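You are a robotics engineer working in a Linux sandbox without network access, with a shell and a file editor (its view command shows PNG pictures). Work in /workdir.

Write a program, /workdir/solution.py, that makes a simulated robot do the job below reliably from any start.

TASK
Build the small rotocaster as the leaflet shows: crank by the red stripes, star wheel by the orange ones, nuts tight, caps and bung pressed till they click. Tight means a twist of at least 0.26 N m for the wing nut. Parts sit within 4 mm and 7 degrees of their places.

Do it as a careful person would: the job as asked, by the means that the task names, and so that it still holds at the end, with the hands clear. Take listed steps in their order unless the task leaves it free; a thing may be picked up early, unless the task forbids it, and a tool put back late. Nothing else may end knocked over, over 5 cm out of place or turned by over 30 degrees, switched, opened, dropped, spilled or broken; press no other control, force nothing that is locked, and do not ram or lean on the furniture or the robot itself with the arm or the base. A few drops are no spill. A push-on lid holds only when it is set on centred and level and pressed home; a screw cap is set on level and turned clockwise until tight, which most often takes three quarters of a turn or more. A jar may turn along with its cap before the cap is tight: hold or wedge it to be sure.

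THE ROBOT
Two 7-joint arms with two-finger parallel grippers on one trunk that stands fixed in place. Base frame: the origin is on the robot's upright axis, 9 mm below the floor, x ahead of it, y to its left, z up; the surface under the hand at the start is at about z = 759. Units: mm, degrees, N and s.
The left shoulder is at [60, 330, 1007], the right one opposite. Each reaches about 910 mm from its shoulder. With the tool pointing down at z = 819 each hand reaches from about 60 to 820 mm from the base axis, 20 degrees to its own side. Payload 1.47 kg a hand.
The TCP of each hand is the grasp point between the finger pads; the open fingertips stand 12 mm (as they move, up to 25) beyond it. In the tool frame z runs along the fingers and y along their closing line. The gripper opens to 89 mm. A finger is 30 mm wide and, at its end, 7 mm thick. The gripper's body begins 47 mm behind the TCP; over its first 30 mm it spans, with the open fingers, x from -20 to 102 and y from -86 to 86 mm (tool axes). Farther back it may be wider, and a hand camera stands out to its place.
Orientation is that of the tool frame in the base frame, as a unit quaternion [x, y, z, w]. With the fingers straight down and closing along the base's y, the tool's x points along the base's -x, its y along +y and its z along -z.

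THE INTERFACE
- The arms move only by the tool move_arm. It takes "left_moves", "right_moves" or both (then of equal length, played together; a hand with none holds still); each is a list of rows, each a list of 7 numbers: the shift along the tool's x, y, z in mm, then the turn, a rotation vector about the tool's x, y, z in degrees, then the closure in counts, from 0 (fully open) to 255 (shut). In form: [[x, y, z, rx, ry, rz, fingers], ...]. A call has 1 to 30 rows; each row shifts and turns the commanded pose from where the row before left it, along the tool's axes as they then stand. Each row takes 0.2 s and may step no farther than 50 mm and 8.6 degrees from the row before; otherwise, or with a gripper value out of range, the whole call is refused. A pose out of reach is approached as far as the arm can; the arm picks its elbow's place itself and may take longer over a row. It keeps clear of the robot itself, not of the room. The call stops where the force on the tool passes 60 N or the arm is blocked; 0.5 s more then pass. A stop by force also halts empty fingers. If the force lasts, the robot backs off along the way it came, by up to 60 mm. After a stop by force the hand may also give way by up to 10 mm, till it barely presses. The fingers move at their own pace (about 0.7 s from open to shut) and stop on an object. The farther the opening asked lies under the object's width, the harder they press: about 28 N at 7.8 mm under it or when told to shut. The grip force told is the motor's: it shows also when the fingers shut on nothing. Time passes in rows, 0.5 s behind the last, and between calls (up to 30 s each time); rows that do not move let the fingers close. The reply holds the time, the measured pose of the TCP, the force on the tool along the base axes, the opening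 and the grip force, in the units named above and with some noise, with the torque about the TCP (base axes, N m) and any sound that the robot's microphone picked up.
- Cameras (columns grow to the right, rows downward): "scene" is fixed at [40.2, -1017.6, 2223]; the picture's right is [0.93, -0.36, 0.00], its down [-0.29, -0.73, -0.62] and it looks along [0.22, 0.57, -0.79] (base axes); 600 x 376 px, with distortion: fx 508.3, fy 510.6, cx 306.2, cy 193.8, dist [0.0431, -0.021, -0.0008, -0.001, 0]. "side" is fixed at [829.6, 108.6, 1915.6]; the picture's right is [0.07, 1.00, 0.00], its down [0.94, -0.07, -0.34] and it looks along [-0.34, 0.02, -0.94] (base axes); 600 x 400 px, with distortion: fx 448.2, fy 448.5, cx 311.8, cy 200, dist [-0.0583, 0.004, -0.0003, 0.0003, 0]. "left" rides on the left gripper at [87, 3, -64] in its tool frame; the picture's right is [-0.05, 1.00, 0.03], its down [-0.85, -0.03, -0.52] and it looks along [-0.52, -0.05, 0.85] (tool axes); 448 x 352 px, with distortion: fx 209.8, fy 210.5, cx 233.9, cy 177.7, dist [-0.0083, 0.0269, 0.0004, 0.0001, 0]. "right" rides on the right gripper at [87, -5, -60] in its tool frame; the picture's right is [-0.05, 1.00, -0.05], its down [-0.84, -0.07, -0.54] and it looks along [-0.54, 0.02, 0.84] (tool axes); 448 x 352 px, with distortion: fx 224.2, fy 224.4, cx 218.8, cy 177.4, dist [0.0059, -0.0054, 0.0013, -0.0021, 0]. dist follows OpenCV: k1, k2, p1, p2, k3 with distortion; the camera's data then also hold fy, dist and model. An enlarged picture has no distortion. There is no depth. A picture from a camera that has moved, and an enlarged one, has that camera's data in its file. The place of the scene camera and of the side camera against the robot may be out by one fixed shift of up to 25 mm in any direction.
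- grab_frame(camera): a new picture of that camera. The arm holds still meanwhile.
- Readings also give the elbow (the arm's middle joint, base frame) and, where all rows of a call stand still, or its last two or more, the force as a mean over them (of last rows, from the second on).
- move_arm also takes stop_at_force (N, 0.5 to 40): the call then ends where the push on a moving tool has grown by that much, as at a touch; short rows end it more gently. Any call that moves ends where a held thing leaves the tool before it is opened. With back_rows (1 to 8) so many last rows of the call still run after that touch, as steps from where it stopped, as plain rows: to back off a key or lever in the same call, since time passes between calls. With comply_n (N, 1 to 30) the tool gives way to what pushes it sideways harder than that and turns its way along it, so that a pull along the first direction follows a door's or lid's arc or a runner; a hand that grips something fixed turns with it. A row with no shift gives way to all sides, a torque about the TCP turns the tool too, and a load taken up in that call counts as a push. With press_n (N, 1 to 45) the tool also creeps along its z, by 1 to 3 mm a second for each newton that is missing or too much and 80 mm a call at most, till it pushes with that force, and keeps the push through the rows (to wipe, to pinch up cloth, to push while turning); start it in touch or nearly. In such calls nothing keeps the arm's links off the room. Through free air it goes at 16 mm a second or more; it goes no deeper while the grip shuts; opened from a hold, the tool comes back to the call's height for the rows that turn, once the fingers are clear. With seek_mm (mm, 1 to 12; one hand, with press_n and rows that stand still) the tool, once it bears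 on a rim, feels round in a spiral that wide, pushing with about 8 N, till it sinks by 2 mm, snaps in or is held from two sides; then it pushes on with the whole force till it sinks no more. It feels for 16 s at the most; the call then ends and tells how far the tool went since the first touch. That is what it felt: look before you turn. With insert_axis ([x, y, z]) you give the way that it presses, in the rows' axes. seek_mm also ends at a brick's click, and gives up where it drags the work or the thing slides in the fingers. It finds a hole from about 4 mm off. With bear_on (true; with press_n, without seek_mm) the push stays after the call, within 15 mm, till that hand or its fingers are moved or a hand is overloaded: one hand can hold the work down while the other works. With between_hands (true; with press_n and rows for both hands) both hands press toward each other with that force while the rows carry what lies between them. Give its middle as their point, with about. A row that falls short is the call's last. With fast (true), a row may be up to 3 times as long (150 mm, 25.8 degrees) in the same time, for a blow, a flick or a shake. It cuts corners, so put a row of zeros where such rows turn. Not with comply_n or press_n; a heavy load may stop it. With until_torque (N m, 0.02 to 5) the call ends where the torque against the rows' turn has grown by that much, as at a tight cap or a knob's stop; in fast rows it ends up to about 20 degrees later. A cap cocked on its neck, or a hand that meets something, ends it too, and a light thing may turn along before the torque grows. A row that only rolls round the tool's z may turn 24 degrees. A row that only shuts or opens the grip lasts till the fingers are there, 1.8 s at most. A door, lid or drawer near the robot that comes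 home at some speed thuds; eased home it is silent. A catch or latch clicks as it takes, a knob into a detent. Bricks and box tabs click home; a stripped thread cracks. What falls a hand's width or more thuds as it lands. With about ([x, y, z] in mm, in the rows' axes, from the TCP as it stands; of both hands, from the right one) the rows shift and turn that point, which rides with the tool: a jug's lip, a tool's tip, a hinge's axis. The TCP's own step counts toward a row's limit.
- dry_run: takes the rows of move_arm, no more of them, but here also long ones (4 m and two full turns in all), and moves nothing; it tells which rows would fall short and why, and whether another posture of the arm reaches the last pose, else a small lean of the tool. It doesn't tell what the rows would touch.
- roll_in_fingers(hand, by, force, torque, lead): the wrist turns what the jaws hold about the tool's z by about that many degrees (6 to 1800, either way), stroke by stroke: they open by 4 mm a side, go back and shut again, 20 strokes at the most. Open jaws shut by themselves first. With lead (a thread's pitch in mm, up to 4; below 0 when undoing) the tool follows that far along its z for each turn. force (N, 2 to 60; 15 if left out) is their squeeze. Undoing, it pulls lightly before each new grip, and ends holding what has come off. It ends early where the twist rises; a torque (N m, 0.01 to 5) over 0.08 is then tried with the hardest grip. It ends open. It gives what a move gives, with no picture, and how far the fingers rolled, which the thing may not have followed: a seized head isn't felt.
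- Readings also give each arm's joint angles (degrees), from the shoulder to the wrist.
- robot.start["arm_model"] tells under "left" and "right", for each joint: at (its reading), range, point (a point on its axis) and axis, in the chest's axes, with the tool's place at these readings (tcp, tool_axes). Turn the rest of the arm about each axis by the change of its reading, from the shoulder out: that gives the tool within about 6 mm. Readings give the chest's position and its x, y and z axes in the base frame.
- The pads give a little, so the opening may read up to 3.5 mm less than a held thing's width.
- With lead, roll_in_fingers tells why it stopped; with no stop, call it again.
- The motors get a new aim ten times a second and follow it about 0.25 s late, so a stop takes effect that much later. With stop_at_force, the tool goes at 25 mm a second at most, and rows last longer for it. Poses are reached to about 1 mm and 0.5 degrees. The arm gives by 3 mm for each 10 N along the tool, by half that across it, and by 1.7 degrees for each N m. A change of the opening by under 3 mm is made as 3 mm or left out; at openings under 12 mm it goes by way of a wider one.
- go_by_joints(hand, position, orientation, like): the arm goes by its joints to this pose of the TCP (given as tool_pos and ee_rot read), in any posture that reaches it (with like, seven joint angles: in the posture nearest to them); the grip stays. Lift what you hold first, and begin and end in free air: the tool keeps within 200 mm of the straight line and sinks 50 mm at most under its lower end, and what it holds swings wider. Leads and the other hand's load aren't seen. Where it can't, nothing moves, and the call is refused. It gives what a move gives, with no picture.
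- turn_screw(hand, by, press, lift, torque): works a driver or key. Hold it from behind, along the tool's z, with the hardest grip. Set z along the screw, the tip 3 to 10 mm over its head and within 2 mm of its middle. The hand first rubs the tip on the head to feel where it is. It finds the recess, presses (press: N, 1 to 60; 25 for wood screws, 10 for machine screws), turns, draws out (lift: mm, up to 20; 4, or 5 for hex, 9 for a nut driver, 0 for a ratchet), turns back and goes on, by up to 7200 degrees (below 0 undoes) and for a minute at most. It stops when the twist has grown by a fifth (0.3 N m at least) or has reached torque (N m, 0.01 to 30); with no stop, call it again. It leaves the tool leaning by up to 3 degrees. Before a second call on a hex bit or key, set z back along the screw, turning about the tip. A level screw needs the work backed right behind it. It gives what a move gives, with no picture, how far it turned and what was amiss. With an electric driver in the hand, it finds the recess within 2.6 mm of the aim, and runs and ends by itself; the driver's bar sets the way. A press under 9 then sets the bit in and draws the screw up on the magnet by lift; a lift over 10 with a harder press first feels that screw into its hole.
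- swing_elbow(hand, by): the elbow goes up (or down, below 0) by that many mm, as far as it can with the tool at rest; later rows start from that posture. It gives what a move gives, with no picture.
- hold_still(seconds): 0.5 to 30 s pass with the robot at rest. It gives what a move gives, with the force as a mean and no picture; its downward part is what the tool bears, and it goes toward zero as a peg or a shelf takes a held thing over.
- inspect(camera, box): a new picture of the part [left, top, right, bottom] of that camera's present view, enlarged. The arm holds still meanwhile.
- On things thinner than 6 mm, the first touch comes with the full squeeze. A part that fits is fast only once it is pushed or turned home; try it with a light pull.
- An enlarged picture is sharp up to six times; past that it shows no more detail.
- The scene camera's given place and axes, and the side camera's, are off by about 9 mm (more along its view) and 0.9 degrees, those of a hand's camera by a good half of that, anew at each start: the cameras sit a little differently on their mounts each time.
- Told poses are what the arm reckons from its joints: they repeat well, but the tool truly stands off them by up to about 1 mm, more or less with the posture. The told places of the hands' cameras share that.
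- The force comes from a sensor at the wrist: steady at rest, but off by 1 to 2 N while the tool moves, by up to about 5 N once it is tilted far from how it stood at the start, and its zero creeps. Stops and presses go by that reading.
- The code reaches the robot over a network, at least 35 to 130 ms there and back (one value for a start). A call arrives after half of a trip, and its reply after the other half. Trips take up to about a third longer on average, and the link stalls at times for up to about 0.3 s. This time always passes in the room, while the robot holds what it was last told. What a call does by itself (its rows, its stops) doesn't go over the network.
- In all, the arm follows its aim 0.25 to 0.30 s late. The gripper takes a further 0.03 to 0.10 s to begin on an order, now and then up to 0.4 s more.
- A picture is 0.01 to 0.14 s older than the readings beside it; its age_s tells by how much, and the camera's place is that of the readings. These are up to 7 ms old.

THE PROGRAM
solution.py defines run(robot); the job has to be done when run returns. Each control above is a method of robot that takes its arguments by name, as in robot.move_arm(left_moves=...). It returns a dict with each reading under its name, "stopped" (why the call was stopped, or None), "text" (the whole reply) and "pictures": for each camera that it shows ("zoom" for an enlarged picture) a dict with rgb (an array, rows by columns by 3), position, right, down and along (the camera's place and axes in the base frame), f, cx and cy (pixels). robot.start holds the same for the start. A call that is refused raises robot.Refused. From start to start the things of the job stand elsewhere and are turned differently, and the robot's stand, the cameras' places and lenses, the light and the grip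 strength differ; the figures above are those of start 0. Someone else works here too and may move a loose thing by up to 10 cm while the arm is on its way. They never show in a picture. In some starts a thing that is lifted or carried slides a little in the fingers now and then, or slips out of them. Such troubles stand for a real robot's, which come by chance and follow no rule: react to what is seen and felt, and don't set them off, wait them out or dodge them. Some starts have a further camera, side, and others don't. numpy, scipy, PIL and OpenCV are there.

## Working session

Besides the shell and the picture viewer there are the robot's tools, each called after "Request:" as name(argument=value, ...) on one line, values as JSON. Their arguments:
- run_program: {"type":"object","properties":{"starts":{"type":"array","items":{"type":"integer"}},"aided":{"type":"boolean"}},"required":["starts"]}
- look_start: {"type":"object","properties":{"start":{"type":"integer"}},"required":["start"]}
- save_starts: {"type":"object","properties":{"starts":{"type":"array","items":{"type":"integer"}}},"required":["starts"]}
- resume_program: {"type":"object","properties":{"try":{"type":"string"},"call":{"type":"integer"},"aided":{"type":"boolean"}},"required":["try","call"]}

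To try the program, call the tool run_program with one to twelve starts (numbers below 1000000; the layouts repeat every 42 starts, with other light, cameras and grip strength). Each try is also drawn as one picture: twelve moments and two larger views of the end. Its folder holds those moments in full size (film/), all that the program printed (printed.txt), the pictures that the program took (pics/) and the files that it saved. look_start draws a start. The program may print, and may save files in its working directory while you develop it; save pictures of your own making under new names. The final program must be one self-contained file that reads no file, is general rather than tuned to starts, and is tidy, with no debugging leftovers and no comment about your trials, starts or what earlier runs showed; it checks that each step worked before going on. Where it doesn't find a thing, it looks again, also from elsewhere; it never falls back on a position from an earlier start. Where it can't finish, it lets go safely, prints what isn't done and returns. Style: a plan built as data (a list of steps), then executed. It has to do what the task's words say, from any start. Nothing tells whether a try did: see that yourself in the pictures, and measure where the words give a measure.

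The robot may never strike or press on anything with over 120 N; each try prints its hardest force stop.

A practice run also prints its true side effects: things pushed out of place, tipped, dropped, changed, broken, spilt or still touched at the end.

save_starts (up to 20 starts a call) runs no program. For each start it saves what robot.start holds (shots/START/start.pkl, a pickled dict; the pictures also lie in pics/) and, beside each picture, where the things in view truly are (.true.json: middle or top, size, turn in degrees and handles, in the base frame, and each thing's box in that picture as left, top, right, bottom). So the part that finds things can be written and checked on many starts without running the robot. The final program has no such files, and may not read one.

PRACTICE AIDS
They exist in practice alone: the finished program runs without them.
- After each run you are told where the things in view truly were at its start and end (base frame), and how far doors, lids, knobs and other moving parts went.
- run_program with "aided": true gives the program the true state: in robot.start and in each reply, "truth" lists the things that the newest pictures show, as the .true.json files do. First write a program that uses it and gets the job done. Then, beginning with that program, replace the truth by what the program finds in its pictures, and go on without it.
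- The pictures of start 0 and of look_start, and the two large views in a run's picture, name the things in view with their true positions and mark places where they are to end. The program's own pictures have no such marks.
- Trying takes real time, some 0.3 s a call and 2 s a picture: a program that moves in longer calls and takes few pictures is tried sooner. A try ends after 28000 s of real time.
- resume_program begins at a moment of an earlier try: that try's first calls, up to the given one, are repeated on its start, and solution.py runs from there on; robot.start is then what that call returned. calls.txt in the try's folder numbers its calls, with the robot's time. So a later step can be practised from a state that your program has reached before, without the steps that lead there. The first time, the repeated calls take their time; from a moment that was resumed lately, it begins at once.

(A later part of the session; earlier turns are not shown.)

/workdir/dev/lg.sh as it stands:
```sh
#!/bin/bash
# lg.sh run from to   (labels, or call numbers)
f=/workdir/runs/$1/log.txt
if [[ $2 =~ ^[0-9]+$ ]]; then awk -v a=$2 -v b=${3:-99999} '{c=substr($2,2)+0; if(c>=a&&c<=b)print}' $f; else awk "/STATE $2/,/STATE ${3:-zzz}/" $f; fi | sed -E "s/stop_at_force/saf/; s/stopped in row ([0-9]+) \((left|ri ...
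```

Request:
run_program(starts=[126,128,129,130,132,133,134,135,136,140,142,115])

```text
start 126: the program ran to its end; ended at 1925 s after 1141 calls; force stops 0; side effects: none; picture: runs/042_start126/film.png
truly, at the start (base frame, mm): caster base board middle [487.0, 142.0, 779.0], turned -163.0 degrees; upright middle [715.0, -181.0, 833.0], turned 174.0 degrees; frame rest middle [454.0, 519.0, 815.0], turned 126.0 degrees; upright middle [709.0, -237.0, 833.0], turned 174.0 degrees; frame rest middle [394.0, 604.0, 815.0], turned -104.0 degrees; striker peg middle [780.0, -297.0, 781.0], turned -173.0 degrees; outer frame middle [644.0, 541.0, 772.0], turned 58.0 degrees; inner frame middle [340.0, 314.0, 791.0], turned -84.0 degrees; star wheel middle [648.0, -293.0, 779.0], turned 78.0 degrees; crank middle [611.0, -45.0, 768.0], turned 119.0 degrees; lower mould half middle [496.0, -389.0, 772.0], turned -109.0 degrees; upper mould half middle [368.0, -430.0, 770.0], turned 12.0 degrees; clamp batten middle [496.0, -263.0, 764.0], turned 114.0 degrees; blue bearing cap middle [560.0, -330.0, 769.0], turned -82.0 degrees; blue bearing cap middle [602.0, -142.0, 766.0], turned 155.0 degrees; black bearing cap middle [648.0, -409.0, 766.0], turned -29.0 degrees
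truly, at the end (base frame, mm): caster base board middle [487.0, 142.0, 779.0], turned -163.0 degrees; upright middle [603.0, 177.0, 834.0], turned 107.0 degrees; frame rest middle [469.0, 203.0, 823.0], turned -163.0 degrees; upright middle [371.0, 107.0, 834.0], turned -73.0 degrees; frame rest middle [506.0, 81.0, 823.0], turned 17.0 degrees; striker peg middle [467.0, 136.0, 788.0], turned 132.0 degrees; outer frame middle [479.0, 139.0, 891.0], turned -163.0 degrees; inner frame middle [485.0, 152.0, 910.0], turned -163.0 degrees; star wheel middle [461.0, 232.0, 895.0], turned 17.0 degrees; crank middle [329.0, 120.0, 893.0], turned -163.0 degrees; lower mould half middle [488.0, 143.0, 896.0], turned 17.0 degrees; upper mould half middle [488.0, 142.0, 915.0], turned 16.0 degrees; clamp batten middle [488.0, 143.0, 929.0], turned -164.0 degrees; blue bearing cap middle [371.0, 107.0, 902.0], turned 107.0 degrees; blue bearing cap middle [603.0, 177.0, 902.0], turned -72.0 degrees; black bearing cap middle [509.0, 73.0, 902.0], turned -164.0 degrees
c1138 The rotocaster is built.
c1138 real 2730 cpu 180 pics 175

start 128: the program ran to its end; ended at 2175 s after 1271 calls; force stops 0; side effects: none; picture: runs/042_start128/film.png
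truly, at the start (base frame, mm): caster base board middle [466.0, 22.0, 764.0], turned 92.0 degrees; upright middle [751.0, -202.0, 820.0], turned -159.0 degrees; frame rest middle [308.0, 505.0, 801.0], turned 170.0 degrees; upright middle [772.0, -257.0, 820.0], turned -159.0 degrees; frame rest middle [416.0, 527.0, 801.0], turned 121.0 degrees; striker peg middle [650.0, -103.0, 766.0], turned -72.0 degrees; outer frame middle [744.0, 536.0, 757.0], turned -80.0 degrees; inner frame middle [502.0, 320.0, 777.0], turned 171.0 degrees; star wheel middle [734.0, -376.0, 750.0], turned 106.0 degrees; crank middle [737.0, -90.0, 752.0], turned -155.0 degrees; lower mould half middle [401.0, -424.0, 756.0], turned -59.0 degrees; upper mould half middle [528.0, -381.0, 754.0], turned 3.0 degrees; clamp batten middle [536.0, -539.0, 748.0], turned -164.0 degrees; blue bearing cap middle [624.0, -292.0, 750.0], turned 6.0 degrees; blue bearing cap middle [525.0, -232.0, 750.0], turned 125.0 degrees; black bearing cap middle [592.0, -193.0, 753.0], turned -59.0 degrees
truly, at the end (base frame, mm): caster base board middle [467.0, 22.0, 764.0], turned 92.0 degrees; upright middle [463.0, 150.0, 821.0], turned -178.0 degrees; frame rest middle [400.0, 21.0, 810.0], turned 91.0 degrees; upright middle [470.0, -106.0, 821.0], turned -178.0 degrees; frame rest middle [534.0, 24.0, 810.0], turned 91.0 degrees; striker peg middle [466.0, 43.0, 773.0], turned 22.0 degrees; outer frame middle [466.0, 33.0, 882.0], turned 92.0 degrees; inner frame middle [477.0, 23.0, 902.0], turned 91.0 degrees; star wheel middle [565.0, 26.0, 886.0], turned 91.0 degrees; crank middle [488.0, 191.0, 884.0], turned 91.0 degrees; lower mould half middle [467.0, 23.0, 887.0], turned -88.0 degrees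; upper mould half middle [467.0, 23.0, 907.0], turned 92.0 degrees; clamp batten middle [468.0, 22.0, 922.0], turned -89.0 degrees; blue bearing cap middle [470.0, -106.0, 893.0], turned -178.0 degrees; blue bearing cap middle [463.0, 150.0, 893.0], turned 1.0 degrees; black bearing cap middle [543.0, 25.0, 893.0], turned -88.0 degrees
c472 plain-side frame cap: the black cap has slipped out of the fingers
c822 first wing nut: the wing nut has slipped out of the fingers
c1267 The rotocaster is built.
c1267 real 2919 cpu 332 pics 199

start 129: the program ran to its end; ended at 2378 s after 1400 calls; force stops 0; side effects: none; picture: runs/042_start129/film.png
truly, at the start (base frame, mm): caster base board middle [459.0, 39.0, 764.0], turned -7.0 degrees; upright middle [691.0, -285.0, 818.0], turned 175.0 degrees; frame rest middle [305.0, 370.0, 799.0], turned -97.0 degrees; upright middle [685.0, -341.0, 818.0], turned 175.0 degrees; frame rest middle [455.0, 379.0, 799.0], turned 126.0 degrees; striker peg middle [536.0, -431.0, 766.0], turned 38.0 degrees; outer frame middle [700.0, 437.0, 757.0], turned 63.0 degrees; inner frame middle [464.0, 249.0, 776.0], turned 85.0 degrees; star wheel middle [771.0, -408.0, 764.0], turned 103.0 degrees; crank middle [489.0, -181.0, 752.0], turned 95.0 degrees; lower mould half middle [380.0, -652.0, 757.0], turned 37.0 degrees; upper mould half middle [721.0, -121.0, 754.0], turned -43.0 degrees; clamp batten middle [480.0, -285.0, 749.0], turned -98.0 degrees; black bearing cap middle [396.0, -306.0, 751.0], turned 133.0 degrees; black bearing cap middle [553.0, -369.0, 751.0], turned 22.0 degrees; blue bearing cap middle [605.0, -403.0, 753.0], turned -93.0 degrees
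truly, at the end (base frame, mm): caster base board middle [459.0, 39.0, 764.0], turned -7.0 degrees; upright middle [580.0, 25.0, 819.0], turned 83.0 degrees; frame rest middle [467.0, 103.0, 808.0], turned -7.0 degrees; upright middle [339.0, 53.0, 819.0], turned -97.0 degrees; frame rest middle [452.0, -24.0, 808.0], turned -7.0 degrees; outer frame middle [470.0, 38.0, 876.0], turned -6.0 degrees; inner frame middle [459.0, 30.0, 895.0], turned -6.0 degrees; star wheel middle [449.0, -52.0, 880.0], turned 174.0 degrees; crank middle [615.0, -3.0, 878.0], turned -6.0 degrees; lower mould half middle [460.0, 39.0, 881.0], turned -7.0 degrees; upper mould half middle [460.0, 39.0, 899.0], turned 173.0 degrees; clamp batten middle [460.0, 39.0, 914.0], turned 173.0 degrees; black bearing cap middle [339.0, 53.0, 887.0], turned 84.0 degrees; black bearing cap middle [580.0, 25.0, 887.0], turned -96.0 degrees; blue bearing cap middle [452.0, -33.0, 887.0], turned -7.0 degrees; blue bearing cap middle [468.0, 111.0, 887.0], turned 174.0 degrees
c253 outer frame: the outer frame isn't where it was
c377 red-side upright's cap: the black cap has slipped out of the fingers
c987 second wing nut: the wing nut has slipped out of the fingers
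c1036 second wing nut: the wing nut has slipped out of the fingers
c1348 star wheel: the star wheel doesn't sit in its place
c1400 The rotocaster is built.
c1400 real 3195 cpu 364 pics 224

start 130: the program ran to its end; ended at 2026 s after 1243 calls; force stops 1, the hardest at 60 N; side effects: none; picture: runs/042_start130/film.png
truly, at the start (base frame, mm): caster base board middle [530.0, 176.0, 776.0], turned -177.0 degrees; upright middle [733.0, -143.0, 832.0], turned -169.0 degrees; frame rest middle [372.0, 546.0, 813.0], turned -62.0 degrees; upright middle [744.0, -200.0, 832.0], turned -169.0 degrees; frame rest middle [392.0, 630.0, 813.0], turned -41.0 degrees; striker peg middle [831.0, -396.0, 778.0], turned 99.0 degrees; outer frame middle [794.0, 514.0, 769.0], turned -67.0 degrees; inner frame middle [401.0, 373.0, 789.0], turned -88.0 degrees; star wheel middle [646.0, -322.0, 776.0], turned 107.0 degrees; crank middle [442.0, -497.0, 764.0], turned 144.0 degrees; lower mould half middle [751.0, -38.0, 768.0], turned -21.0 degrees; upper mould half middle [402.0, -307.0, 766.0], turned 131.0 degrees; clamp batten middle [462.0, -114.0, 760.0], turned 53.0 degrees; blue bearing cap middle [358.0, -115.0, 762.0], turned -105.0 degrees; blue bearing cap middle [467.0, -212.0, 762.0], turned -138.0 degrees; black bearing cap middle [651.0, -62.0, 762.0], turned 137.0 degrees
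truly, at the end (base frame, mm): caster base board middle [530.0, 176.0, 776.0], turned -177.0 degrees; upright middle [657.0, 184.0, 833.0], turned -87.0 degrees; frame rest middle [534.0, 110.0, 822.0], turned 3.0 degrees; upright middle [404.0, 168.0, 833.0], turned -87.0 degrees; frame rest middle [527.0, 242.0, 822.0], turned 3.0 degrees; striker peg middle [508.0, 175.0, 785.0], turned 70.0 degrees; outer frame middle [521.0, 175.0, 893.0], turned -177.0 degrees; inner frame middle [531.0, 185.0, 913.0], turned -177.0 degrees; star wheel middle [526.0, 273.0, 897.0], turned 3.0 degrees; crank middle [365.0, 192.0, 895.0], turned -177.0 degrees; lower mould half middle [531.0, 175.0, 898.0], turned 3.0 degrees; upper mould half middle [532.0, 175.0, 917.0], turned -177.0 degrees; clamp batten middle [532.0, 176.0, 933.0], turned -177.0 degrees; blue bearing cap middle [657.0, 184.0, 904.0], turned -87.0 degrees; blue bearing cap middle [404.0, 168.0, 904.0], turned 93.0 degrees; black bearing cap middle [527.0, 252.0, 904.0], turned 3.0 degrees
c606 crank: the fingers missed the crank
c708 star wheel: the star wheel has shifted in the fingers
c1239 The rotocaster is built.
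c1239 real 2752 cpu 188 pics 191

start 132: the program ran to its end; ended at 1864 s after 1149 calls; force stops 0; side effects: none; picture: runs/042_start132/film.png
truly, at the start (base frame, mm): caster base board middle [427.0, 23.0, 774.0], turned 143.0 degrees; upright middle [657.0, -279.0, 834.0], turned 170.0 degrees; frame rest middle [407.0, 639.0, 813.0], turned -172.0 degrees; upright middle [646.0, -341.0, 834.0], turned 168.0 degrees; frame rest middle [335.0, 516.0, 813.0], turned -43.0 degrees; striker peg middle [360.0, -455.0, 776.0], turned -124.0 degrees; outer frame middle [703.0, 408.0, 766.0], turned -13.0 degrees; inner frame middle [359.0, 357.0, 787.0], turned 78.0 degrees; star wheel middle [635.0, -404.0, 793.0], turned 80.0 degrees; crank middle [281.0, -580.0, 761.0], turned 119.0 degrees; lower mould half middle [726.0, -545.0, 766.0], turned -138.0 degrees; upper mould half middle [478.0, -562.0, 763.0], turned -50.0 degrees; clamp batten middle [326.0, -212.0, 757.0], turned -170.0 degrees; black bearing cap middle [492.0, -248.0, 759.0], turned -176.0 degrees; black bearing cap middle [549.0, -324.0, 759.0], turned -98.0 degrees; blue bearing cap middle [444.0, -348.0, 759.0], turned -166.0 degrees
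truly, at the end (base frame, mm): caster base board middle [427.0, 23.0, 774.0], turned 143.0 degrees; upright middle [319.0, 106.0, 835.0], turned -127.0 degrees; frame rest middle [471.0, 80.0, 823.0], turned 143.0 degrees; upright middle [536.0, -59.0, 835.0], turned -127.0 degrees; frame rest middle [384.0, -33.0, 823.0], turned -37.0 degrees; striker peg middle [409.0, 38.0, 783.0], turned -10.0 degrees; outer frame middle [419.0, 30.0, 900.0], turned 143.0 degrees; inner frame middle [434.0, 31.0, 921.0], turned 143.0 degrees; star wheel middle [490.0, 105.0, 903.0], turned 143.0 degrees; crank middle [303.0, 153.0, 902.0], turned 143.0 degrees; lower mould half middle [428.0, 22.0, 905.0], turned -37.0 degrees; upper mould half middle [428.0, 22.0, 926.0], turned -37.0 degrees; clamp batten middle [427.0, 23.0, 942.0], turned 143.0 degrees; black bearing cap middle [536.0, -59.0, 911.0], turned -127.0 degrees; black bearing cap middle [319.0, 106.0, 911.0], turned 53.0 degrees; blue bearing cap middle [379.0, -42.0, 911.0], turned 143.0 degrees
c273 outer frame: the outer frame isn't where it was
c1135 The rotocaster is built.
c1135 real 2532 cpu 210 pics 185

start 133: the program ran to its end; ended at 3252 s after 1666 calls; force stops 0; side effects: rc stand cap0 on the floor; picture: runs/042_start133/film.png
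truly, at the start (base frame, mm): caster base board middle [583.0, 183.0, 763.0], turned 11.0 degrees; upright middle [666.0, -42.0, 817.0], turned -160.0 degrees; frame rest middle [352.0, 672.0, 799.0], turned 1.0 degrees; upright middle [685.0, -95.0, 817.0], turned -160.0 degrees; frame rest middle [355.0, 301.0, 799.0], turned 0.0 degrees; striker peg middle [587.0, 49.0, 765.0], turned 47.0 degrees; outer frame middle [553.0, 626.0, 756.0], turned -86.0 degrees; inner frame middle [347.0, 456.0, 776.0], turned 98.0 degrees; star wheel middle [704.0, -149.0, 780.0], turned 110.0 degrees; crank middle [525.0, -408.0, 752.0], turned 66.0 degrees; lower mould half middle [380.0, -44.0, 756.0], turned -153.0 degrees; upper mould half middle [475.0, -118.0, 754.0], turned 6.0 degrees; clamp batten middle [421.0, -251.0, 748.0], turned -118.0 degrees; blue bearing cap middle [534.0, -4.0, 750.0], turned -162.0 degrees; blue bearing cap middle [602.0, -224.0, 750.0], turned 61.0 degrees; black bearing cap middle [334.0, -155.0, 750.0], turned 30.0 degrees
truly, at the end (base frame, mm): caster base board middle [584.0, 261.0, 763.0], turned 12.0 degrees; upright middle [703.0, 286.0, 818.0], turned 102.0 degrees; frame rest middle [621.0, 204.0, 799.0], turned -168.0 degrees; upright middle [349.0, 197.0, 750.0], turned -78.0 degrees; frame rest middle [571.0, 324.0, 807.0], turned 12.0 degrees; striker peg middle [604.0, 265.0, 772.0], turned 67.0 degrees; outer frame middle [443.0, 105.0, 776.0], turned -78.0 degrees; inner frame middle [432.0, 112.0, 797.0], turned -78.0 degrees; star wheel middle [595.0, 65.0, 750.0], turned -1.0 degrees; crank middle [764.0, 244.0, 765.0], turned -87.0 degrees; lower mould half middle [421.0, 121.0, 790.0], turned -78.0 degrees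; upper mould half middle [422.0, 122.0, 808.0], turned 102.0 degrees; clamp batten middle [475.0, 89.0, 783.0], turned -78.0 degrees; blue bearing cap middle [282.0, 183.0, 750.0], turned 102.0 degrees; blue bearing cap middle [734.0, 442.0, 750.0], turned 45.0 degrees; black bearing cap middle [849.0, 122.0, 3.0], turned 52.0 degrees
c649 star wheel: the star wheel has shifted too far in the fingers
c685 star wheel: the star wheel won't go in
c731 star wheel: the inner frame isn't where it was
c754 star wheel: the star wheel isn't where it was
c779 star wheel: the fingers met something on their way round the star wheel
c789 star wheel: the fingers met something on their way round the star wheel
c809 star wheel: the inner frame isn't where it was
c862 star wheel: the star wheel won't go in
c915 star wheel: the star wheel won't go in
c986 lower mould: the lower mould isn't where it was
c1015 lower mould: the inner frame isn't where it was
c1133 batten: the inner frame isn't where it was
c1171 batten: the inner frame isn't where it was
c1229 batten: the batten doesn't sit in its place
c1249 batten: the batten isn't where it was
c1406 batten: no batten lies so that it can be taken
c1462 batten: no batten lies so that it can be taken
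c1518 batten: no batten lies so that it can be taken
c1574 batten: no batten lies so that it can be taken
c1618 batten: no batten lies so that it can be taken
c1662 batten: no batten lies so that it can be taken
c1665 Not done: batten, first wing nut, second wing nut, bung, crank, star wheel
c1665 real 3467 cpu 899 pics 462

start 134: the program ran to its end; ended at 1809 s after 1091 calls; force stops 0; side effects: none; picture: runs/042_start134/film.png
truly, at the start (base frame, mm): caster base board middle [577.0, -51.0, 775.0], turned -87.0 degrees; upright middle [688.0, -293.0, 831.0], turned -8.0 degrees; frame rest middle [445.0, 487.0, 811.0], turned 121.0 degrees; upright middle [679.0, -351.0, 831.0], turned 172.0 degrees; frame rest middle [531.0, 494.0, 811.0], turned -54.0 degrees; striker peg middle [315.0, -382.0, 777.0], turned -37.0 degrees; outer frame middle [796.0, 229.0, 767.0], turned 177.0 degrees; inner frame middle [446.0, 308.0, 787.0], turned 62.0 degrees; star wheel middle [730.0, -436.0, 775.0], turned 94.0 degrees; crank middle [472.0, -444.0, 762.0], turned -120.0 degrees; lower mould half middle [492.0, -590.0, 767.0], turned 80.0 degrees; upper mould half middle [299.0, -526.0, 764.0], turned -51.0 degrees; clamp batten middle [353.0, -9.0, 758.0], turned -104.0 degrees; blue bearing cap middle [430.0, -248.0, 760.0], turned -11.0 degrees; blue bearing cap middle [491.0, -511.0, 760.0], turned -140.0 degrees; black bearing cap middle [509.0, -361.0, 760.0], turned 100.0 degrees
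truly, at the end (base frame, mm): caster base board middle [577.0, -51.0, 775.0], turned -87.0 degrees; upright middle [583.0, -178.0, 831.0], turned 3.0 degrees; frame rest middle [512.0, -54.0, 820.0], turned -87.0 degrees; upright middle [571.0, 76.0, 831.0], turned -177.0 degrees; frame rest middle [644.0, -47.0, 820.0], turned -87.0 degrees; outer frame middle [578.0, -60.0, 892.0], turned -87.0 degrees; inner frame middle [568.0, -51.0, 912.0], turned -87.0 degrees; star wheel middle [481.0, -55.0, 895.0], turned -88.0 degrees; crank middle [559.0, -217.0, 894.0], turned -87.0 degrees; lower mould half middle [579.0, -51.0, 897.0], turned -88.0 degrees; upper mould half middle [579.0, -51.0, 916.0], turned -88.0 degrees; clamp batten middle [577.0, -50.0, 931.0], turned 92.0 degrees; blue bearing cap middle [571.0, 76.0, 903.0], turned 3.0 degrees; blue bearing cap middle [583.0, -178.0, 903.0], turned -177.0 degrees; black bearing cap middle [653.0, -47.0, 903.0], turned -87.0 degrees; black bearing cap middle [501.0, -54.0, 903.0], turned -87.0 degrees
c577 crank: the crank isn't where it was
c1091 The rotocaster is built.
c1091 real 2507 cpu 166 pics 172

start 135: the program ran to its end; ended at 1952 s after 1170 calls; force stops 0; side effects: none; picture: runs/042_start135/film.png
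truly, at the start (base frame, mm): caster base board middle [404.0, 158.0, 778.0], turned -174.0 degrees; upright middle [676.0, -188.0, 837.0], turned -155.0 degrees; frame rest middle [576.0, 640.0, 817.0], turned 35.0 degrees; upright middle [703.0, -244.0, 837.0], turned -155.0 degrees; frame rest middle [321.0, 618.0, 817.0], turned 162.0 degrees; striker peg middle [269.0, -451.0, 780.0], turned 120.0 degrees; outer frame middle [677.0, 491.0, 770.0], turned 1.0 degrees; inner frame middle [324.0, 414.0, 791.0], turned -92.0 degrees; star wheel middle [730.0, -301.0, 796.0], turned 115.0 degrees; crank middle [511.0, -62.0, 765.0], turned 124.0 degrees; lower mould half middle [402.0, -454.0, 769.0], turned -75.0 degrees; upper mould half middle [437.0, -113.0, 767.0], turned 82.0 degrees; clamp batten middle [272.0, -280.0, 760.0], turned -99.0 degrees; blue bearing cap middle [393.0, -187.0, 763.0], turned -14.0 degrees; blue bearing cap middle [521.0, -172.0, 763.0], turned -58.0 degrees; black bearing cap middle [555.0, -497.0, 763.0], turned 164.0 degrees
truly, at the end (base frame, mm): caster base board middle [404.0, 158.0, 778.0], turned -174.0 degrees; upright middle [538.0, 173.0, 838.0], turned -84.0 degrees; frame rest middle [397.0, 229.0, 826.0], turned 6.0 degrees; upright middle [270.0, 144.0, 838.0], turned -84.0 degrees; frame rest middle [412.0, 88.0, 826.0], turned -174.0 degrees; striker peg middle [381.0, 156.0, 787.0], turned -60.0 degrees; outer frame middle [394.0, 158.0, 902.0], turned -174.0 degrees; inner frame middle [404.0, 168.0, 923.0], turned -174.0 degrees; star wheel middle [394.0, 259.0, 906.0], turned -174.0 degrees; crank middle [227.0, 167.0, 904.0], turned -174.0 degrees; lower mould half middle [405.0, 158.0, 908.0],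 turned 6.0 degrees; upper mould half middle [405.0, 157.0, 928.0], turned -174.0 degrees; clamp batten middle [404.0, 157.0, 945.0], turned 6.0 degrees; blue bearing cap middle [538.0, 173.0, 914.0], turned -83.0 degrees; blue bearing cap middle [270.0, 144.0, 914.0], turned 97.0 degrees; black bearing cap middle [396.0, 239.0, 914.0], turned -174.0 degrees
c322 red-side upright's cap: the upright isn't where it was
c661 lower mould: the fingers missed the lower mould
c1170 The rotocaster is built.
c1170 real 2751 cpu 172 pics 184

start 136: the program ran to its end; ended at 1892 s after 1196 calls; force stops 0; side effects: none; picture: runs/042_start136/film.png
truly, at the start (base frame, mm): caster base board middle [505.0, 72.0, 763.0], turned 27.0 degrees; upright middle [816.0, -308.0, 818.0], turned 163.0 degrees; frame rest middle [408.0, 518.0, 799.0], turned 165.0 degrees; upright middle [800.0, -363.0, 818.0], turned 163.0 degrees; frame rest middle [417.0, 410.0, 799.0], turned -9.0 degrees; striker peg middle [520.0, -610.0, 765.0], turned -28.0 degrees; outer frame middle [696.0, 442.0, 756.0], turned -57.0 degrees; inner frame middle [414.0, 264.0, 775.0], turned -60.0 degrees; star wheel middle [783.0, -418.0, 780.0], turned 73.0 degrees; crank middle [482.0, -437.0, 751.0], turned 34.0 degrees; lower mould half middle [665.0, -563.0, 755.0], turned -7.0 degrees; upper mould half middle [469.0, -191.0, 753.0], turned -117.0 degrees; clamp batten middle [631.0, -101.0, 747.0], turned 21.0 degrees; black bearing cap middle [632.0, -187.0, 749.0], turned -119.0 degrees; black bearing cap middle [481.0, -306.0, 749.0], turned -103.0 degrees; blue bearing cap middle [583.0, -277.0, 749.0], turned -51.0 degrees
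truly, at the end (base frame, mm): caster base board middle [505.0, 72.0, 763.0], turned 27.0 degrees; upright middle [395.0, 15.0, 819.0], turned 117.0 degrees; frame rest middle [534.0, 14.0, 808.0], turned 28.0 degrees; upright middle [615.0, 129.0, 819.0], turned -63.0 degrees; frame rest middle [475.0, 129.0, 808.0], turned -152.0 degrees; striker peg middle [523.0, 81.0, 771.0], turned 3.0 degrees; outer frame middle [514.0, 76.0, 878.0], turned 27.0 degrees; inner frame middle [509.0, 64.0, 897.0], turned 27.0 degrees; star wheel middle [548.0, -11.0, 881.0], turned 27.0 degrees; crank middle [660.0, 124.0, 879.0], turned 27.0 degrees; lower mould half middle [504.0, 72.0, 883.0], turned 27.0 degrees; upper mould half middle [504.0, 72.0, 901.0], turned -154.0 degrees; clamp batten middle [504.0, 72.0, 916.0], turned 26.0 degrees; black bearing cap middle [395.0, 15.0, 888.0], turned 117.0 degrees; black bearing cap middle [615.0, 129.0, 888.0], turned -63.0 degrees; blue bearing cap middle [539.0, 6.0, 888.0], turned -153.0 degrees
c207 plain-side upright: the upright has slipped out of the fingers
c571 plain-side frame cap: the blue cap doesn't sit in its place
c1194 The rotocaster is built.
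c1194 real 2698 cpu 167 pics 185

start 140: the program ran to its end; ended at 1788 s after 1112 calls; force stops 0; side effects: none; picture: runs/042_start140/film.png
truly, at the start (base frame, mm): caster base board middle [545.0, -109.0, 768.0], turned -85.0 degrees; upright middle [720.0, -404.0, 824.0], turned 168.0 degrees; frame rest middle [473.0, 396.0, 805.0], turned -35.0 degrees; upright middle [707.0, -461.0, 824.0], turned 168.0 degrees; frame rest middle [593.0, 290.0, 805.0], turned 75.0 degrees; striker peg middle [333.0, -370.0, 770.0], turned -2.0 degrees; outer frame middle [816.0, 367.0, 760.0], turned 65.0 degrees; inner frame middle [398.0, 235.0, 781.0], turned 179.0 degrees; star wheel middle [598.0, -478.0, 768.0], turned -19.0 degrees; crank middle [440.0, -686.0, 755.0], turned -42.0 degrees; lower mould half middle [326.0, -225.0, 760.0], turned 145.0 degrees; upper mould half middle [386.0, -524.0, 757.0], turned -73.0 degrees; clamp batten middle [436.0, -394.0, 752.0], turned 165.0 degrees; black bearing cap middle [299.0, -411.0, 753.0], turned 118.0 degrees; black bearing cap middle [496.0, -463.0, 753.0], turned -41.0 degrees; blue bearing cap middle [619.0, -401.0, 753.0], turned 130.0 degrees
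truly, at the end (base frame, mm): caster base board middle [545.0, -109.0, 768.0], turned -85.0 degrees; upright middle [534.0, 19.0, 825.0], turned -175.0 degrees; frame rest middle [479.0, -114.0, 814.0], turned 95.0 degrees; upright middle [556.0, -236.0, 825.0], turned -175.0 degrees; frame rest middle [613.0, -103.0, 814.0], turned 95.0 degrees; striker peg middle [548.0, -131.0, 777.0], turned -112.0 degrees; outer frame middle [546.0, -118.0, 886.0], turned -85.0 degrees; inner frame middle [535.0, -109.0, 906.0], turned -85.0 degrees; star wheel middle [447.0, -116.0, 890.0], turned 95.0 degrees; crank middle [534.0, -277.0, 888.0], turned -85.0 degrees; lower mould half middle [545.0, -108.0, 891.0], turned -85.0 degrees; upper mould half middle [545.0, -107.0, 911.0], turned 95.0 degrees; clamp batten middle [545.0, -107.0, 926.0], turned -85.0 degrees; black bearing cap middle [556.0, -236.0, 897.0], turned -175.0 degrees; black bearing cap middle [534.0, 19.0, 897.0], turned 5.0 degrees; blue bearing cap middle [469.0, -114.0, 897.0], turned 95.0 degrees
c1112 The rotocaster is built.
c1112 real 2525 cpu 188 pics 169

start 142: the program ran to its end; ended at 1919 s after 1158 calls; force stops 0; side effects: none; picture: runs/042_start142/film.png
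truly, at the start (base frame, mm): caster base board middle [494.0, 109.0, 772.0], turned -2.0 degrees; upright middle [698.0, -180.0, 831.0], turned -169.0 degrees; frame rest middle [277.0, 487.0, 811.0], turned 45.0 degrees; upright middle [710.0, -241.0, 831.0], turned -169.0 degrees; frame rest middle [353.0, 622.0, 811.0], turned -88.0 degrees; striker peg middle [713.0, -436.0, 774.0], turned -109.0 degrees; outer frame middle [635.0, 527.0, 764.0], turned -96.0 degrees; inner frame middle [391.0, 361.0, 785.0], turned -85.0 degrees; star wheel middle [629.0, -412.0, 772.0], turned -118.0 degrees; crank middle [444.0, -233.0, 759.0], turned 163.0 degrees; lower mould half middle [501.0, -455.0, 763.0], turned -145.0 degrees; upper mould half middle [563.0, -131.0, 761.0], turned -132.0 degrees; clamp batten middle [412.0, -319.0, 754.0], turned 172.0 degrees; black bearing cap middle [601.0, -388.0, 760.0], turned 100.0 degrees; black bearing cap middle [530.0, -278.0, 760.0], turned -120.0 degrees; blue bearing cap middle [380.0, -257.0, 756.0], turned 152.0 degrees
truly, at the end (base frame, mm): caster base board middle [495.0, 109.0, 772.0], turned -2.0 degrees; upright middle [630.0, 104.0, 832.0], turned -92.0 degrees; frame rest middle [498.0, 180.0, 820.0], turned -2.0 degrees; upright middle [360.0, 113.0, 832.0], turned -92.0 degrees; frame rest middle [492.0, 38.0, 820.0], turned 178.0 degrees; striker peg middle [517.0, 108.0, 781.0], turned -100.0 degrees; outer frame middle [505.0, 108.0, 896.0], turned -2.0 degrees; inner frame middle [494.0, 97.0, 918.0], turned -2.0 degrees; star wheel middle [491.0, 5.0, 900.0], turned -2.0 degrees; crank middle [670.0, 75.0, 898.0], turned -2.0 degrees; lower mould half middle [495.0, 108.0, 902.0], turned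 178.0 degrees; upper mould half middle [495.0, 107.0, 922.0], turned 179.0 degrees; clamp batten middle [495.0, 107.0, 939.0], turned 179.0 degrees; black bearing cap middle [360.0, 113.0, 908.0], turned 88.0 degrees; black bearing cap middle [630.0, 104.0, 908.0], turned -93.0 degrees; blue bearing cap middle [497.0, 190.0, 908.0], turned 179.0 degrees
c546 plain-side frame cap: the blue cap didn't click
c1158 The rotocaster is built.
c1158 real 2693 cpu 151 pics 177

start 115: the program ran to its end; ended at 1768 s after 1114 calls; force stops 0; side effects: none; picture: runs/042_start115/film.png
truly, at the start (base frame, mm): caster base board middle [624.0, 20.0, 767.0], turned -14.0 degrees; upright middle [722.0, -341.0, 823.0], turned 173.0 degrees; frame rest middle [477.0, 504.0, 804.0], turned -91.0 degrees; upright middle [715.0, -399.0, 823.0], turned 171.0 degrees; frame rest middle [692.0, 587.0, 804.0], turned -89.0 degrees; striker peg middle [363.0, -508.0, 769.0], turned -177.0 degrees; outer frame middle [824.0, 389.0, 760.0], turned 83.0 degrees; inner frame middle [519.0, 288.0, 780.0], turned 138.0 degrees; star wheel middle [708.0, -458.0, 784.0], turned 83.0 degrees; crank middle [400.0, 1.0, 755.0], turned -92.0 degrees; lower mould half middle [718.0, -263.0, 759.0], turned 148.0 degrees; upper mould half middle [380.0, -411.0, 757.0], turned 125.0 degrees; clamp batten middle [458.0, -172.0, 751.0], turned -145.0 degrees; blue bearing cap middle [594.0, -194.0, 756.0], turned -137.0 degrees; blue bearing cap middle [366.0, -185.0, 753.0], turned 56.0 degrees; black bearing cap middle [512.0, -297.0, 753.0], turned -106.0 degrees
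truly, at the end (base frame, mm): caster base board middle [591.0, 24.0, 767.0], turned -17.0 degrees; upright middle [711.0, -12.0, 824.0], turned 73.0 degrees; frame rest middle [573.0, -39.0, 812.0], turned -17.0 degrees; upright middle [470.0, 60.0, 824.0], turned -107.0 degrees; frame rest middle [610.0, 88.0, 812.0], turned -17.0 degrees; outer frame middle [600.0, 21.0, 883.0], turned -17.0 degrees; inner frame middle [586.0, 13.0, 903.0], turned -17.0 degrees; star wheel middle [562.0, -69.0, 887.0], turned 163.0 degrees; crank middle [740.0, -47.0, 885.0], turned -17.0 degrees; lower mould half middle [590.0, 22.0, 889.0], turned -17.0 degrees; upper mould half middle [590.0, 22.0, 907.0], turned -17.0 degrees; clamp batten middle [590.0, 22.0, 923.0], turned 163.0 degrees; blue bearing cap middle [711.0, -12.0, 894.0], turned -106.0 degrees; blue bearing cap middle [470.0, 60.0, 894.0], turned 73.0 degrees; black bearing cap middle [611.0, 96.0, 894.0], turned -17.0 degrees; black bearing cap middle [568.0, -49.0, 894.0], turned 163.0 degrees
c140 plain-side rest: the rest has slipped out of the fingers
c1114 The rotocaster is built.
c1114 real 2517 cpu 147 pics 176
```

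```bash
cd /workdir; dev/lg.sh 042_start133 625 760 | cut -c1-190 | grep -v "go_b\|{p1}" | head -90
```

```text
[c626 p131] l {p7} [760.2 238. 905.] F [4.9 1.1 -1.] M [.01 -.11 -.17] g 16.5
[c626 p131] SHORT -6.36
[c629 p132] hand crank [.1 .1 -.1] [. .1 .1] sup .84
[c629 p132] host outer frame [1.6 -.5 1.3] [-. . .] sup .44
[c629 p132] (state)
[c635 p133] host outer frame [-3.1 . -1.6] [. -.1 -.1] sup .89
[c635 p133] CHECK 1 True [.6 -.2 -.8 4.6 -1.5 -.3]
[c635 p133] == STATE star wheel
[c635 p133] take star wheel right 11.65 [30, 30] w 39.75 [704. -148. 780.]
[c639 p134] sight star wheel [-.1 .3 -.] [.4 . -.7] sup .9
[c648 p135] hand star wheel [-.2 .1 -.] [. -.2 .] sup .88
[c649 p136] sight inner frame [-.1 -2.5 -.1] [-. -. .] sup .82
[c649 p136] PRINT star wheel: the star wheel has shifted too far in the fingers
[c651 p136] set_down [360. 85. 769.]
[c654 p137] hand star wheel [-.1 -. .1] [.1 . -.] sup .88
[c657 p137] r {saf: 2.5} TOUCH [360.8 83.3 784.6] F [1. .5 -.1] M [-.02 .13 .05] g 40.0
[c662 p137] (state)
[c662 p137] take star wheel left 3.14 [0, 0] w 39.75 [360. 86. 763.]
[c668 p138] sight star wheel [-.7 -.1 .] [-. -. -.] sup .88
[c676 p139] hand star wheel [.1 .1 -.5] [-.1 -.1 -.1] sup .85
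[c677 p140] sight inner frame [-.7 -.3 .] [-. . .] sup .83
[c681 p141] hand star wheel [.2 . -.3] [-.1 -.1 -.] sup .87
[c681 p141] host inner frame [-.6 -.4 -.3] [-. . .] sup .78
[c685 p141] l {p6} [602.6 157.1 901.3] F [.8 -4.3 -.3] M [-.15 -.05 .04] g 40.0
[c685 p141] SHORT -9.26
[c685 p141] PRINT star wheel: the star wheel wont go in
[c687 p141] l {} {heard: pop} [602.7 160. 958.6] F [. .3 -1.8] M [-.19 -.02 .05] g 40.0
[c687 p141] set_down [360. 85. 769.]
[c691 p142] hand star wheel [-2.8 -.2 -.1] [.3 -10.8 -.1] sup .53
[c693 p142] l {saf: 3} TOUCH [359.8 71.9 793.7] F [.2 .2 .6] M [-.01 .04 .06] g 40.0
[c694 p142] l {saf: 2.5} TOUCH [359.7 71.7 793.4] F [-.1 .3 .5] M [-.06 .04 .07] g 40.0
[c699 p142] (state)
[c706 p145] take star wheel left 2.74 [0, 0] w 39.75 [359. 84. 763.]
[c710 p146] sight star wheel [-1. 1.4 .] [. -. 4.] sup .46
[c715 p148] examine star wheel .6 [355.1 86.5 778.4] [.02 .03 -1.]
[c715 p148] take star wheel left 1.77 [2, 0] w 39.75 [355. 86. 778.]
[c718 p149] sight star wheel [-.3 .2 .] [. -. .2] sup .86
[c727 p150] hand star wheel [.9 -. -.8] [-.1 -1. -.] sup .76
[c728 p151] sight inner frame [.5 1.8 -.] [. -. -1.3] sup .3
[c730 p152] sight inner frame [.6 .6 -.] [-. . .1] sup .27
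[c731 p152] PRINT star wheel: the inner frame isnt where it was
[c733 p152] set_down [360. 85. 769.]
[c735 p153] hand star wheel [.4 .2 -.3] [.1 -.1 .] sup .76
[c737 p153] l {saf: 3} TOUCH [361. 95.5 788.3] F [.2 .4 -.2] M [-.14 . .07] g 40.0
[c738 p153] l {saf: 2.5} TOUCH [361.5 94.9 787.4] F [-.1 1.1 1.6] M [-.29 -.09 .07] g 40.0
[c743 p153] (state)
[c750 p156] cand lower mould False (0.41, [381, 205, 743]) (0.33, [374, 198, 743]) (0.33, [379, 204, 743]) (0.31, [370, 196, 743])
[c750 p156] take star wheel left 4.74 [0, 0] w 39.75 [362. 85. 763.]
[c754 p157] sight star wheel [-5.8 .5 -.] [. -. -.8] sup .38
[c754 p157] PRINT star wheel: the star wheel isnt where it was
[c756 p157] (state)
```

View /workdir/runs/042_start133/film.png

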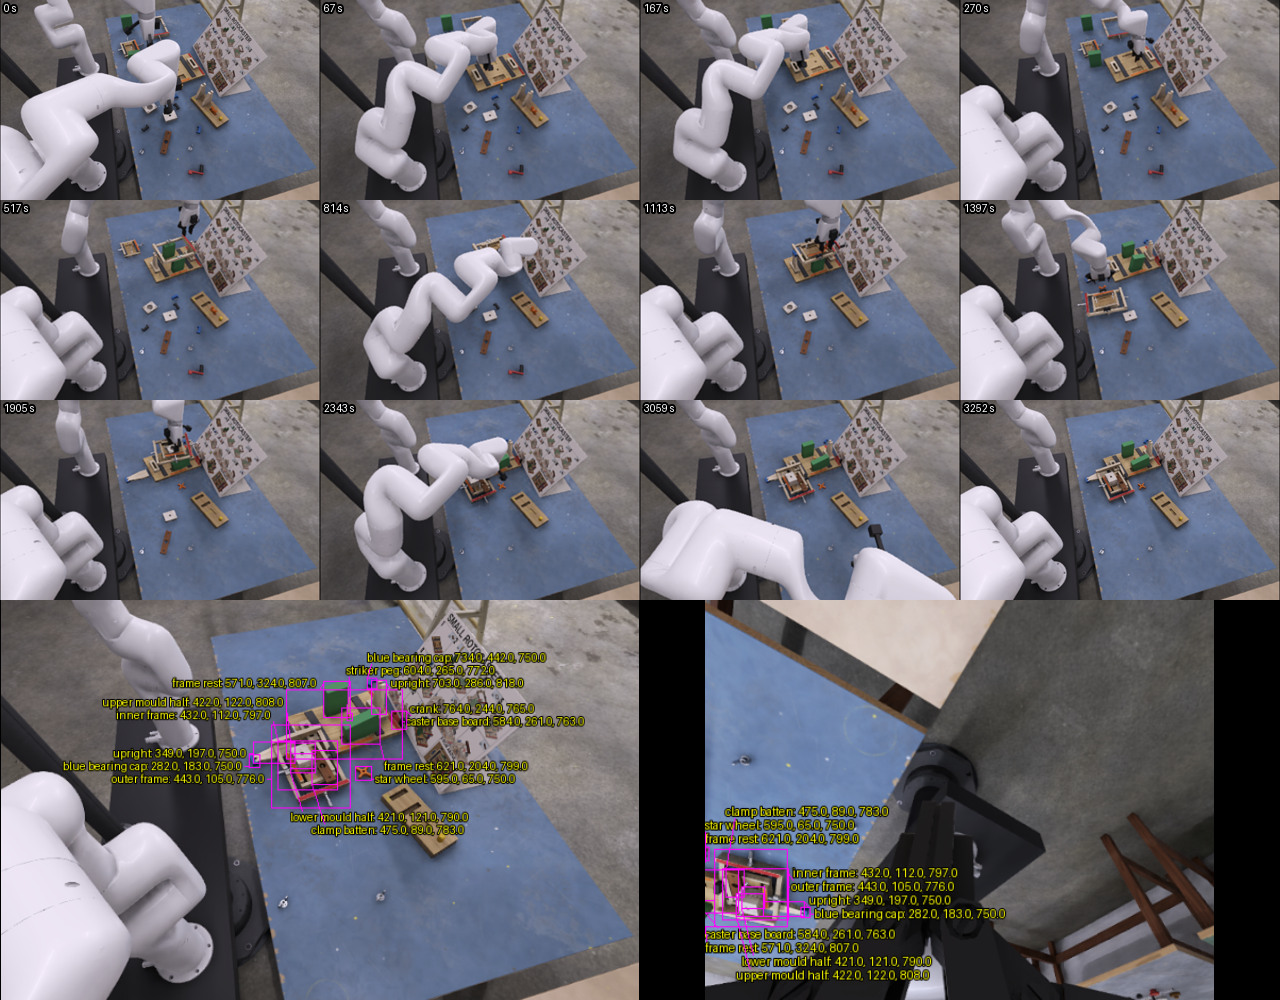

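```bash
cd /workdir; dev/lg.sh 042_start129 1325 1400 | cut -c1-150 | grep -v "go_b\|{p1}" | head -30; dev/lg.sh 042_start129 "star wheel" 760 | grep "SHORT\|CHECK" | head -4;  echo; dev/lg.sh 042_start130 690 712 | cut -c1-150 | grep -v "go_b\|{p1}" | tail -12; for r in runs/042* runs/040*; do awk '/STATE crank/{f=1} /STATE lower/{exit} f&&/SHORT/{printf "%s ",$NF} /STATE star/{printf "| "}' $r/log.txt; echo; done
```

```text
[c1325 p205] r {p11} [459.5 41. 963.4] F [-1.7 -1.7 10.9] M [.03 .15 .01] g .0
[c1326 p205] r {p19} [460. 42.3 963.6] F [-3.3 -3.5 20.6] M [.01 .18 -.01] g .0
[c1327 p205] r {p27} [460.2 42.7 963.4] F [-4.8 -4. 28.3] M [-.08 .23 .04] g .0
[c1328 p205] r {p35} [459.9 42.6 963.3] F [-4.6 -4.4 35.3] M [-.08 .21 -.01] g .0
[c1329 p205] r {p44} {heard: snap} [459.2 41.1 957.9] F [-7.5 -9.2 44.9] M [-.12 .36 .01] g .0
[c1335 p206] host upper mould [1. .3 -.5] [-. . -.1] sup .96
[c1335 p206] CHECK 1 True [.1 -.2 .4 .5 1.3 -.]
[c1335 p206] == STATE crank
[c1342 p209] host outer frame [.8 -1.1 -.2] [.1 -.1 .1] sup .75
[c1342 p209] CHECK 3 True [.8 .1 -.4 3.9 1.3 .]
[c1342 p209] == STATE star wheel
[c1348 p212] host inner frame [.4 -.1 -.3] [. .1 .] sup .81
[c1348 p212] CHECK 3 False [.4 -5.8 -.4 .3 .1 .1]
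[c1348 p212] examine star wheel .61 [449.1 -57. 879.5] [-1. -. -.]
[c1348 p212] host inner frame [.4 -.1 -.3] [. .1 .] sup .81
[c1348 p212] CHECK 3 False [.4 -5.8 -.4 .3 . .]
[c1348 p212] PRINT star wheel: the star wheel doesnt sit in its place
[c1350 p212] (state)
[c1356 p215] take star wheel right 1.73 [0, 0] w 39.51 [449. -57. 879.]
[c1359 p216] sight star wheel [-.1 .3 .] [-. -. -.3] sup .87
[c1366 p216] DRAW fast False
[c1370 p217] hand star wheel [.1 .1 -.3] [.1 -.4 .] sup .77
[c1371 p218] sight inner frame [.1 1. -.] [. -. -.1] sup .53
[c1375 p219] hand star wheel [.2 . -.1] [. -.2 .] sup .8
[c1375 p219] host inner frame [-. . .] [. . .] sup .0
[c1380 p219] r {saf: 3} TOUCH [448.4 -59.6 853.5] F [. -2.5 -.1] M [.18 .03 .] g 39.3
[c1381 p219] r {p7} [449. -58.8 853.5] F [-.8 -7.3 1.2] M [.36 . .02] g 39.3
[c1381 p219] SHORT -2.0
[c1384 p220] hand star wheel [.3 -. -.] [-. -.2 .] sup .77
[c1384 p220] host inner frame [.1 .7 -.8] [. . -.] sup .71
[c782 p141] SHORT -5.06
[c791 p143] CHECK 1 True [.2 -1.2 -1.1 -.3 . -.2]
[c815 p147] SHORT .2
[c824 p149] CHECK 1 True [.1 . -.1 .3 -. .2]

[c693 p122] r {p7} [523.9 299.2 914.7] F [-.4 7.1 .2] M [-.07 .01 -.04] g 41.6
[c693 p122] SHORT 11.28
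[c697 p123] hand star wheel [-1.9 -.3 1.2] [.3 1. .2] sup .63
[c697 p123] host inner frame [. -. -.] [. . .] sup .0
[c699 p123] r {saf: 3} TOUCH [524.4 301.4 913.4] F [-.5 1.5 .2] M [-.1 .03 -.02] g 44.4
[c700 p123] r {p7} [524.6 300.5 914.7] F [-.8 6.5 .4] M [-.08 .01 -.03] g 44.0
[c703 p123] r {saf: 3} TOUCH [525. 301.2 913.9] F [-.4 1.8 .2] M [-.14 . -.03] g 44.4
[c704 p123] r {p7} [524.5 300.3 915.7] F [-1. 7.1 .5] M [-.1 -.04 -.06] g 44.0
[c704 p123] SHORT 11.19
[c708 p124] hand star wheel [-. . .] [. . .] sup .36
[c708 p124] PRINT star wheel: the star wheel has shifted in the fingers
[c710 p124] set_down [380. -35. 782.]
-5.11 | -5.38 
-5.77 | -5.07 
-3.11 | -4.51 
-3.53 | -5.06 
-3.32 | 11.32 11.28 11.19 -4.12 
-4.16 | -3.45 
-6.36 | -9.26 -9.64 -17.58 -6.25 
-2.23 | -3.42 
-4.12 | -4.04 
-3.72 | -3.67 
-1.82 | -5.53 
-1.72 | -4.21 
-5.42 | -3.87 
-3.35 | -4.42 
-4.39 | -4.58 
-3.05 | -3.48 

-4.67 | 0.02 
-4.42 | -1.44 
-6.25 | -4.44 
-4.62 | -4.88 
-2.51 | -4.53 
-0.74 | -4.0 
```

```bash
cd /workdir; for r in runs/042* runs/040* runs/037* runs/034*; do grep -q "is built" $r/log.txt && { echo -n "${r:5} "; awk '/STATE bung/{f=1} f&&/STATE crank/{g=1} g&&/CHECK/{sub(/.*CHECK/,""); gsub(/ +/," "); printf "%s;",$0}' $r/log.txt; echo; }; done
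```

```text
042_start115  3 True [ 1.5 1.2 -0.8 3.3 1. -0.5]; 3 True [ 0. -2.5 -0.4 -1.5 -0.6 -1.2];
042_start126  3 True [ 0.6 0. -0.2 4.5 -0.6 -0.3]; 3 True [ 0.2 -1.5 -0.6 -0.1 0.1 0.3];
042_start128  3 True [ 0.9 -0.1 -0.5 4.3 0. -0.2]; 3 True [ 0.3 -2.5 -1. -0.4 -0.6 0.3];
042_start129  3 True [ 0.8 0.1 -0.4 3.9 1.3 0. ]; 3 False [ 0.4 -5.8 -0.4 0.3 0.1 0.1]; 3 False [ 0.4 -5.8 -0.4 0.3 0. 0. ]; 1 True [-0.1 -1.2 -1.3 0.2 -0. 0.3]; 3 True [ 0.1 -1.8 -0.3 0.2 -0. 0.1];
042_start130  3 True [ 0.4 -0.1 -0.3 3. 1.5 0.3]; 3 True [ 0.2 -2.2 -0.3 -0.3 0.2 0.3];
042_start132  3 True [ 0.8 0. -0.3 4.3 0.3 0.1]; 3 True [-0.4 -1.5 -0.7 -0.1 0.4 0.7];
042_start134  3 True [ 0.8 0.1 -0.5 4.4 0.1 -0.2]; 3 True [ 0.1 -2.2 -0.6 0.1 0.2 -0.1];
042_start135  3 True [ 1. 0.6 -0.2 3.9 -0.1 -0.5]; 3 True [ 0.2 -1. -0.9 0.2 0. 0.4];
042_start136  3 True [ 0.8 0.1 -0.3 3.9 0.9 -0.2]; 3 True [ 0.3 -1.5 -0.4 0.1 -0.1 0.1];
042_start140  3 True [ 1. 0.2 -0.4 4.6 -0.6 -0.5]; 3 True [ 0.1 -1.9 -0.6 0. 0.2 0.1];
042_start142  3 True [ 0.7 0.2 -0.2 4.1 1. -0. ]; 3 True [ 0.4 -1.6 -0.5 0.1 -0.1 -0.1];
040_start62  3 True [ 0.7 0.2 -0.5 4.4 -0.2 -0. ]; 3 True [-0. -0.9 -0.7 0.5 0.5 0.3];
040_start63  3 True [ 0.8 0.1 -0.3 5.5 -0.6 -0.7]; 3 True [ 0. -1. -0.6 0. 0.1 0.1];
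040_start64  3 True [ 0.9 -0. -0.2 4. 0.4 -0.3]; 3 True [ 0.6 -1.2 -0.7 0.2 -0.3 -0.5];
040_start65  3 True [ 0.6 0.2 -0.6 4.5 -0.4 -0.2]; 3 True [ 0.2 -1. -0.4 -0. -0.2 0.2];
040_start67  3 True [ 0.8 -0.1 -0.6 4. 0.4 0.2]; 3 True [ 0.5 -4.4 -1. 0. -0.5 0.3];
040_start68  3 True [ 1. 0.1 -0.3 4.6 -0.3 -0.4]; 3 True [ 0. -2. -0. -0.4 0.3 -1. ];
040_start69  3 True [ 0.8 -0.1 -0.4 4.3 -0. -0.1]; 3 True [-0.2 -2.4 -0.1 -0.1 -0.9 0.6];
040_start70  3 True [ 0.8 0.5 -0.4 4.5 -0.1 -0.4]; 3 True [-0.1 -2. -0.5 0.2 -0. 0.3];
040_start71  3 True [ 0.7 -0.2 -0.3 3.7 0.8 -0.3]; 3 True [ 0.4 -2.7 -0.7 0. -0.1 0.1];
037_start20  3 True [ 1. 0.2 -0.9 4.2 0.1 0.2]; 3 True [ 0. -1.4 -0.7 0.3 -0. -0.2];
037_start21  3 True [ 0.9 -0.3 -0.7 4.5 -0.4 -0. ]; 3 True [ 0.2 -0.8 -0.4 0.2 0.2 -0.1];
037_start22  3 True [ 1.4 0. -0.8 4.3 -0.1 -0.5]; 3 True [ 0.5 -1.5 -0.6 -0. -0.4 -0.3];
037_start23  3 True [ 0.7 -0.1 -0.8 4.4 -0.4 -0. ]; 3 True [-0.2 -0.9 -0.2 0.1 0.1 0.2];
037_start24  3 True [ 1. -0. -0.9 4.6 -0.6 -0.1]; 3 True [ 0.2 -1.1 -0.3 -0.2 0.1 0. ];
037_start25  3 True [ 0.9 -0.3 -0.7 4.5 -0.1 -0. ]; 3 True [ 0.2 -1. -0.4 -0.2 -0.2 -0. ];
037_start26  3 True [ 0.7 -0.6 -0.6 4.4 0.3 -0.2]; 3 True [ 0.2 -1.6 -0.5 0.2 0.2 0.2];
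037_start27  3 True [ 1.2 -0.3 -1. 4.3 -0.3 0.2]; 3 True [ 0.3 -1. 0.2 -0.6 -0.5 0. ];
037_start28  3 True [ 1.1 0.1 -0.9 3.2 -0.5 -0.1]; 3 True [-0. -1.8 -0.6 -0.2 0.2 0.2];
037_start29  3 True [ 0.8 0. -0.4 3.9 0.5 -0.3]; 3 True [ 0.1 -3.3 -0.5 -0.1 -0.1 -0.1];
034_start102 
034_start103 
034_start85 
034_start89 
034_start95 
034_start96 
034_start97 
034_start99 
```

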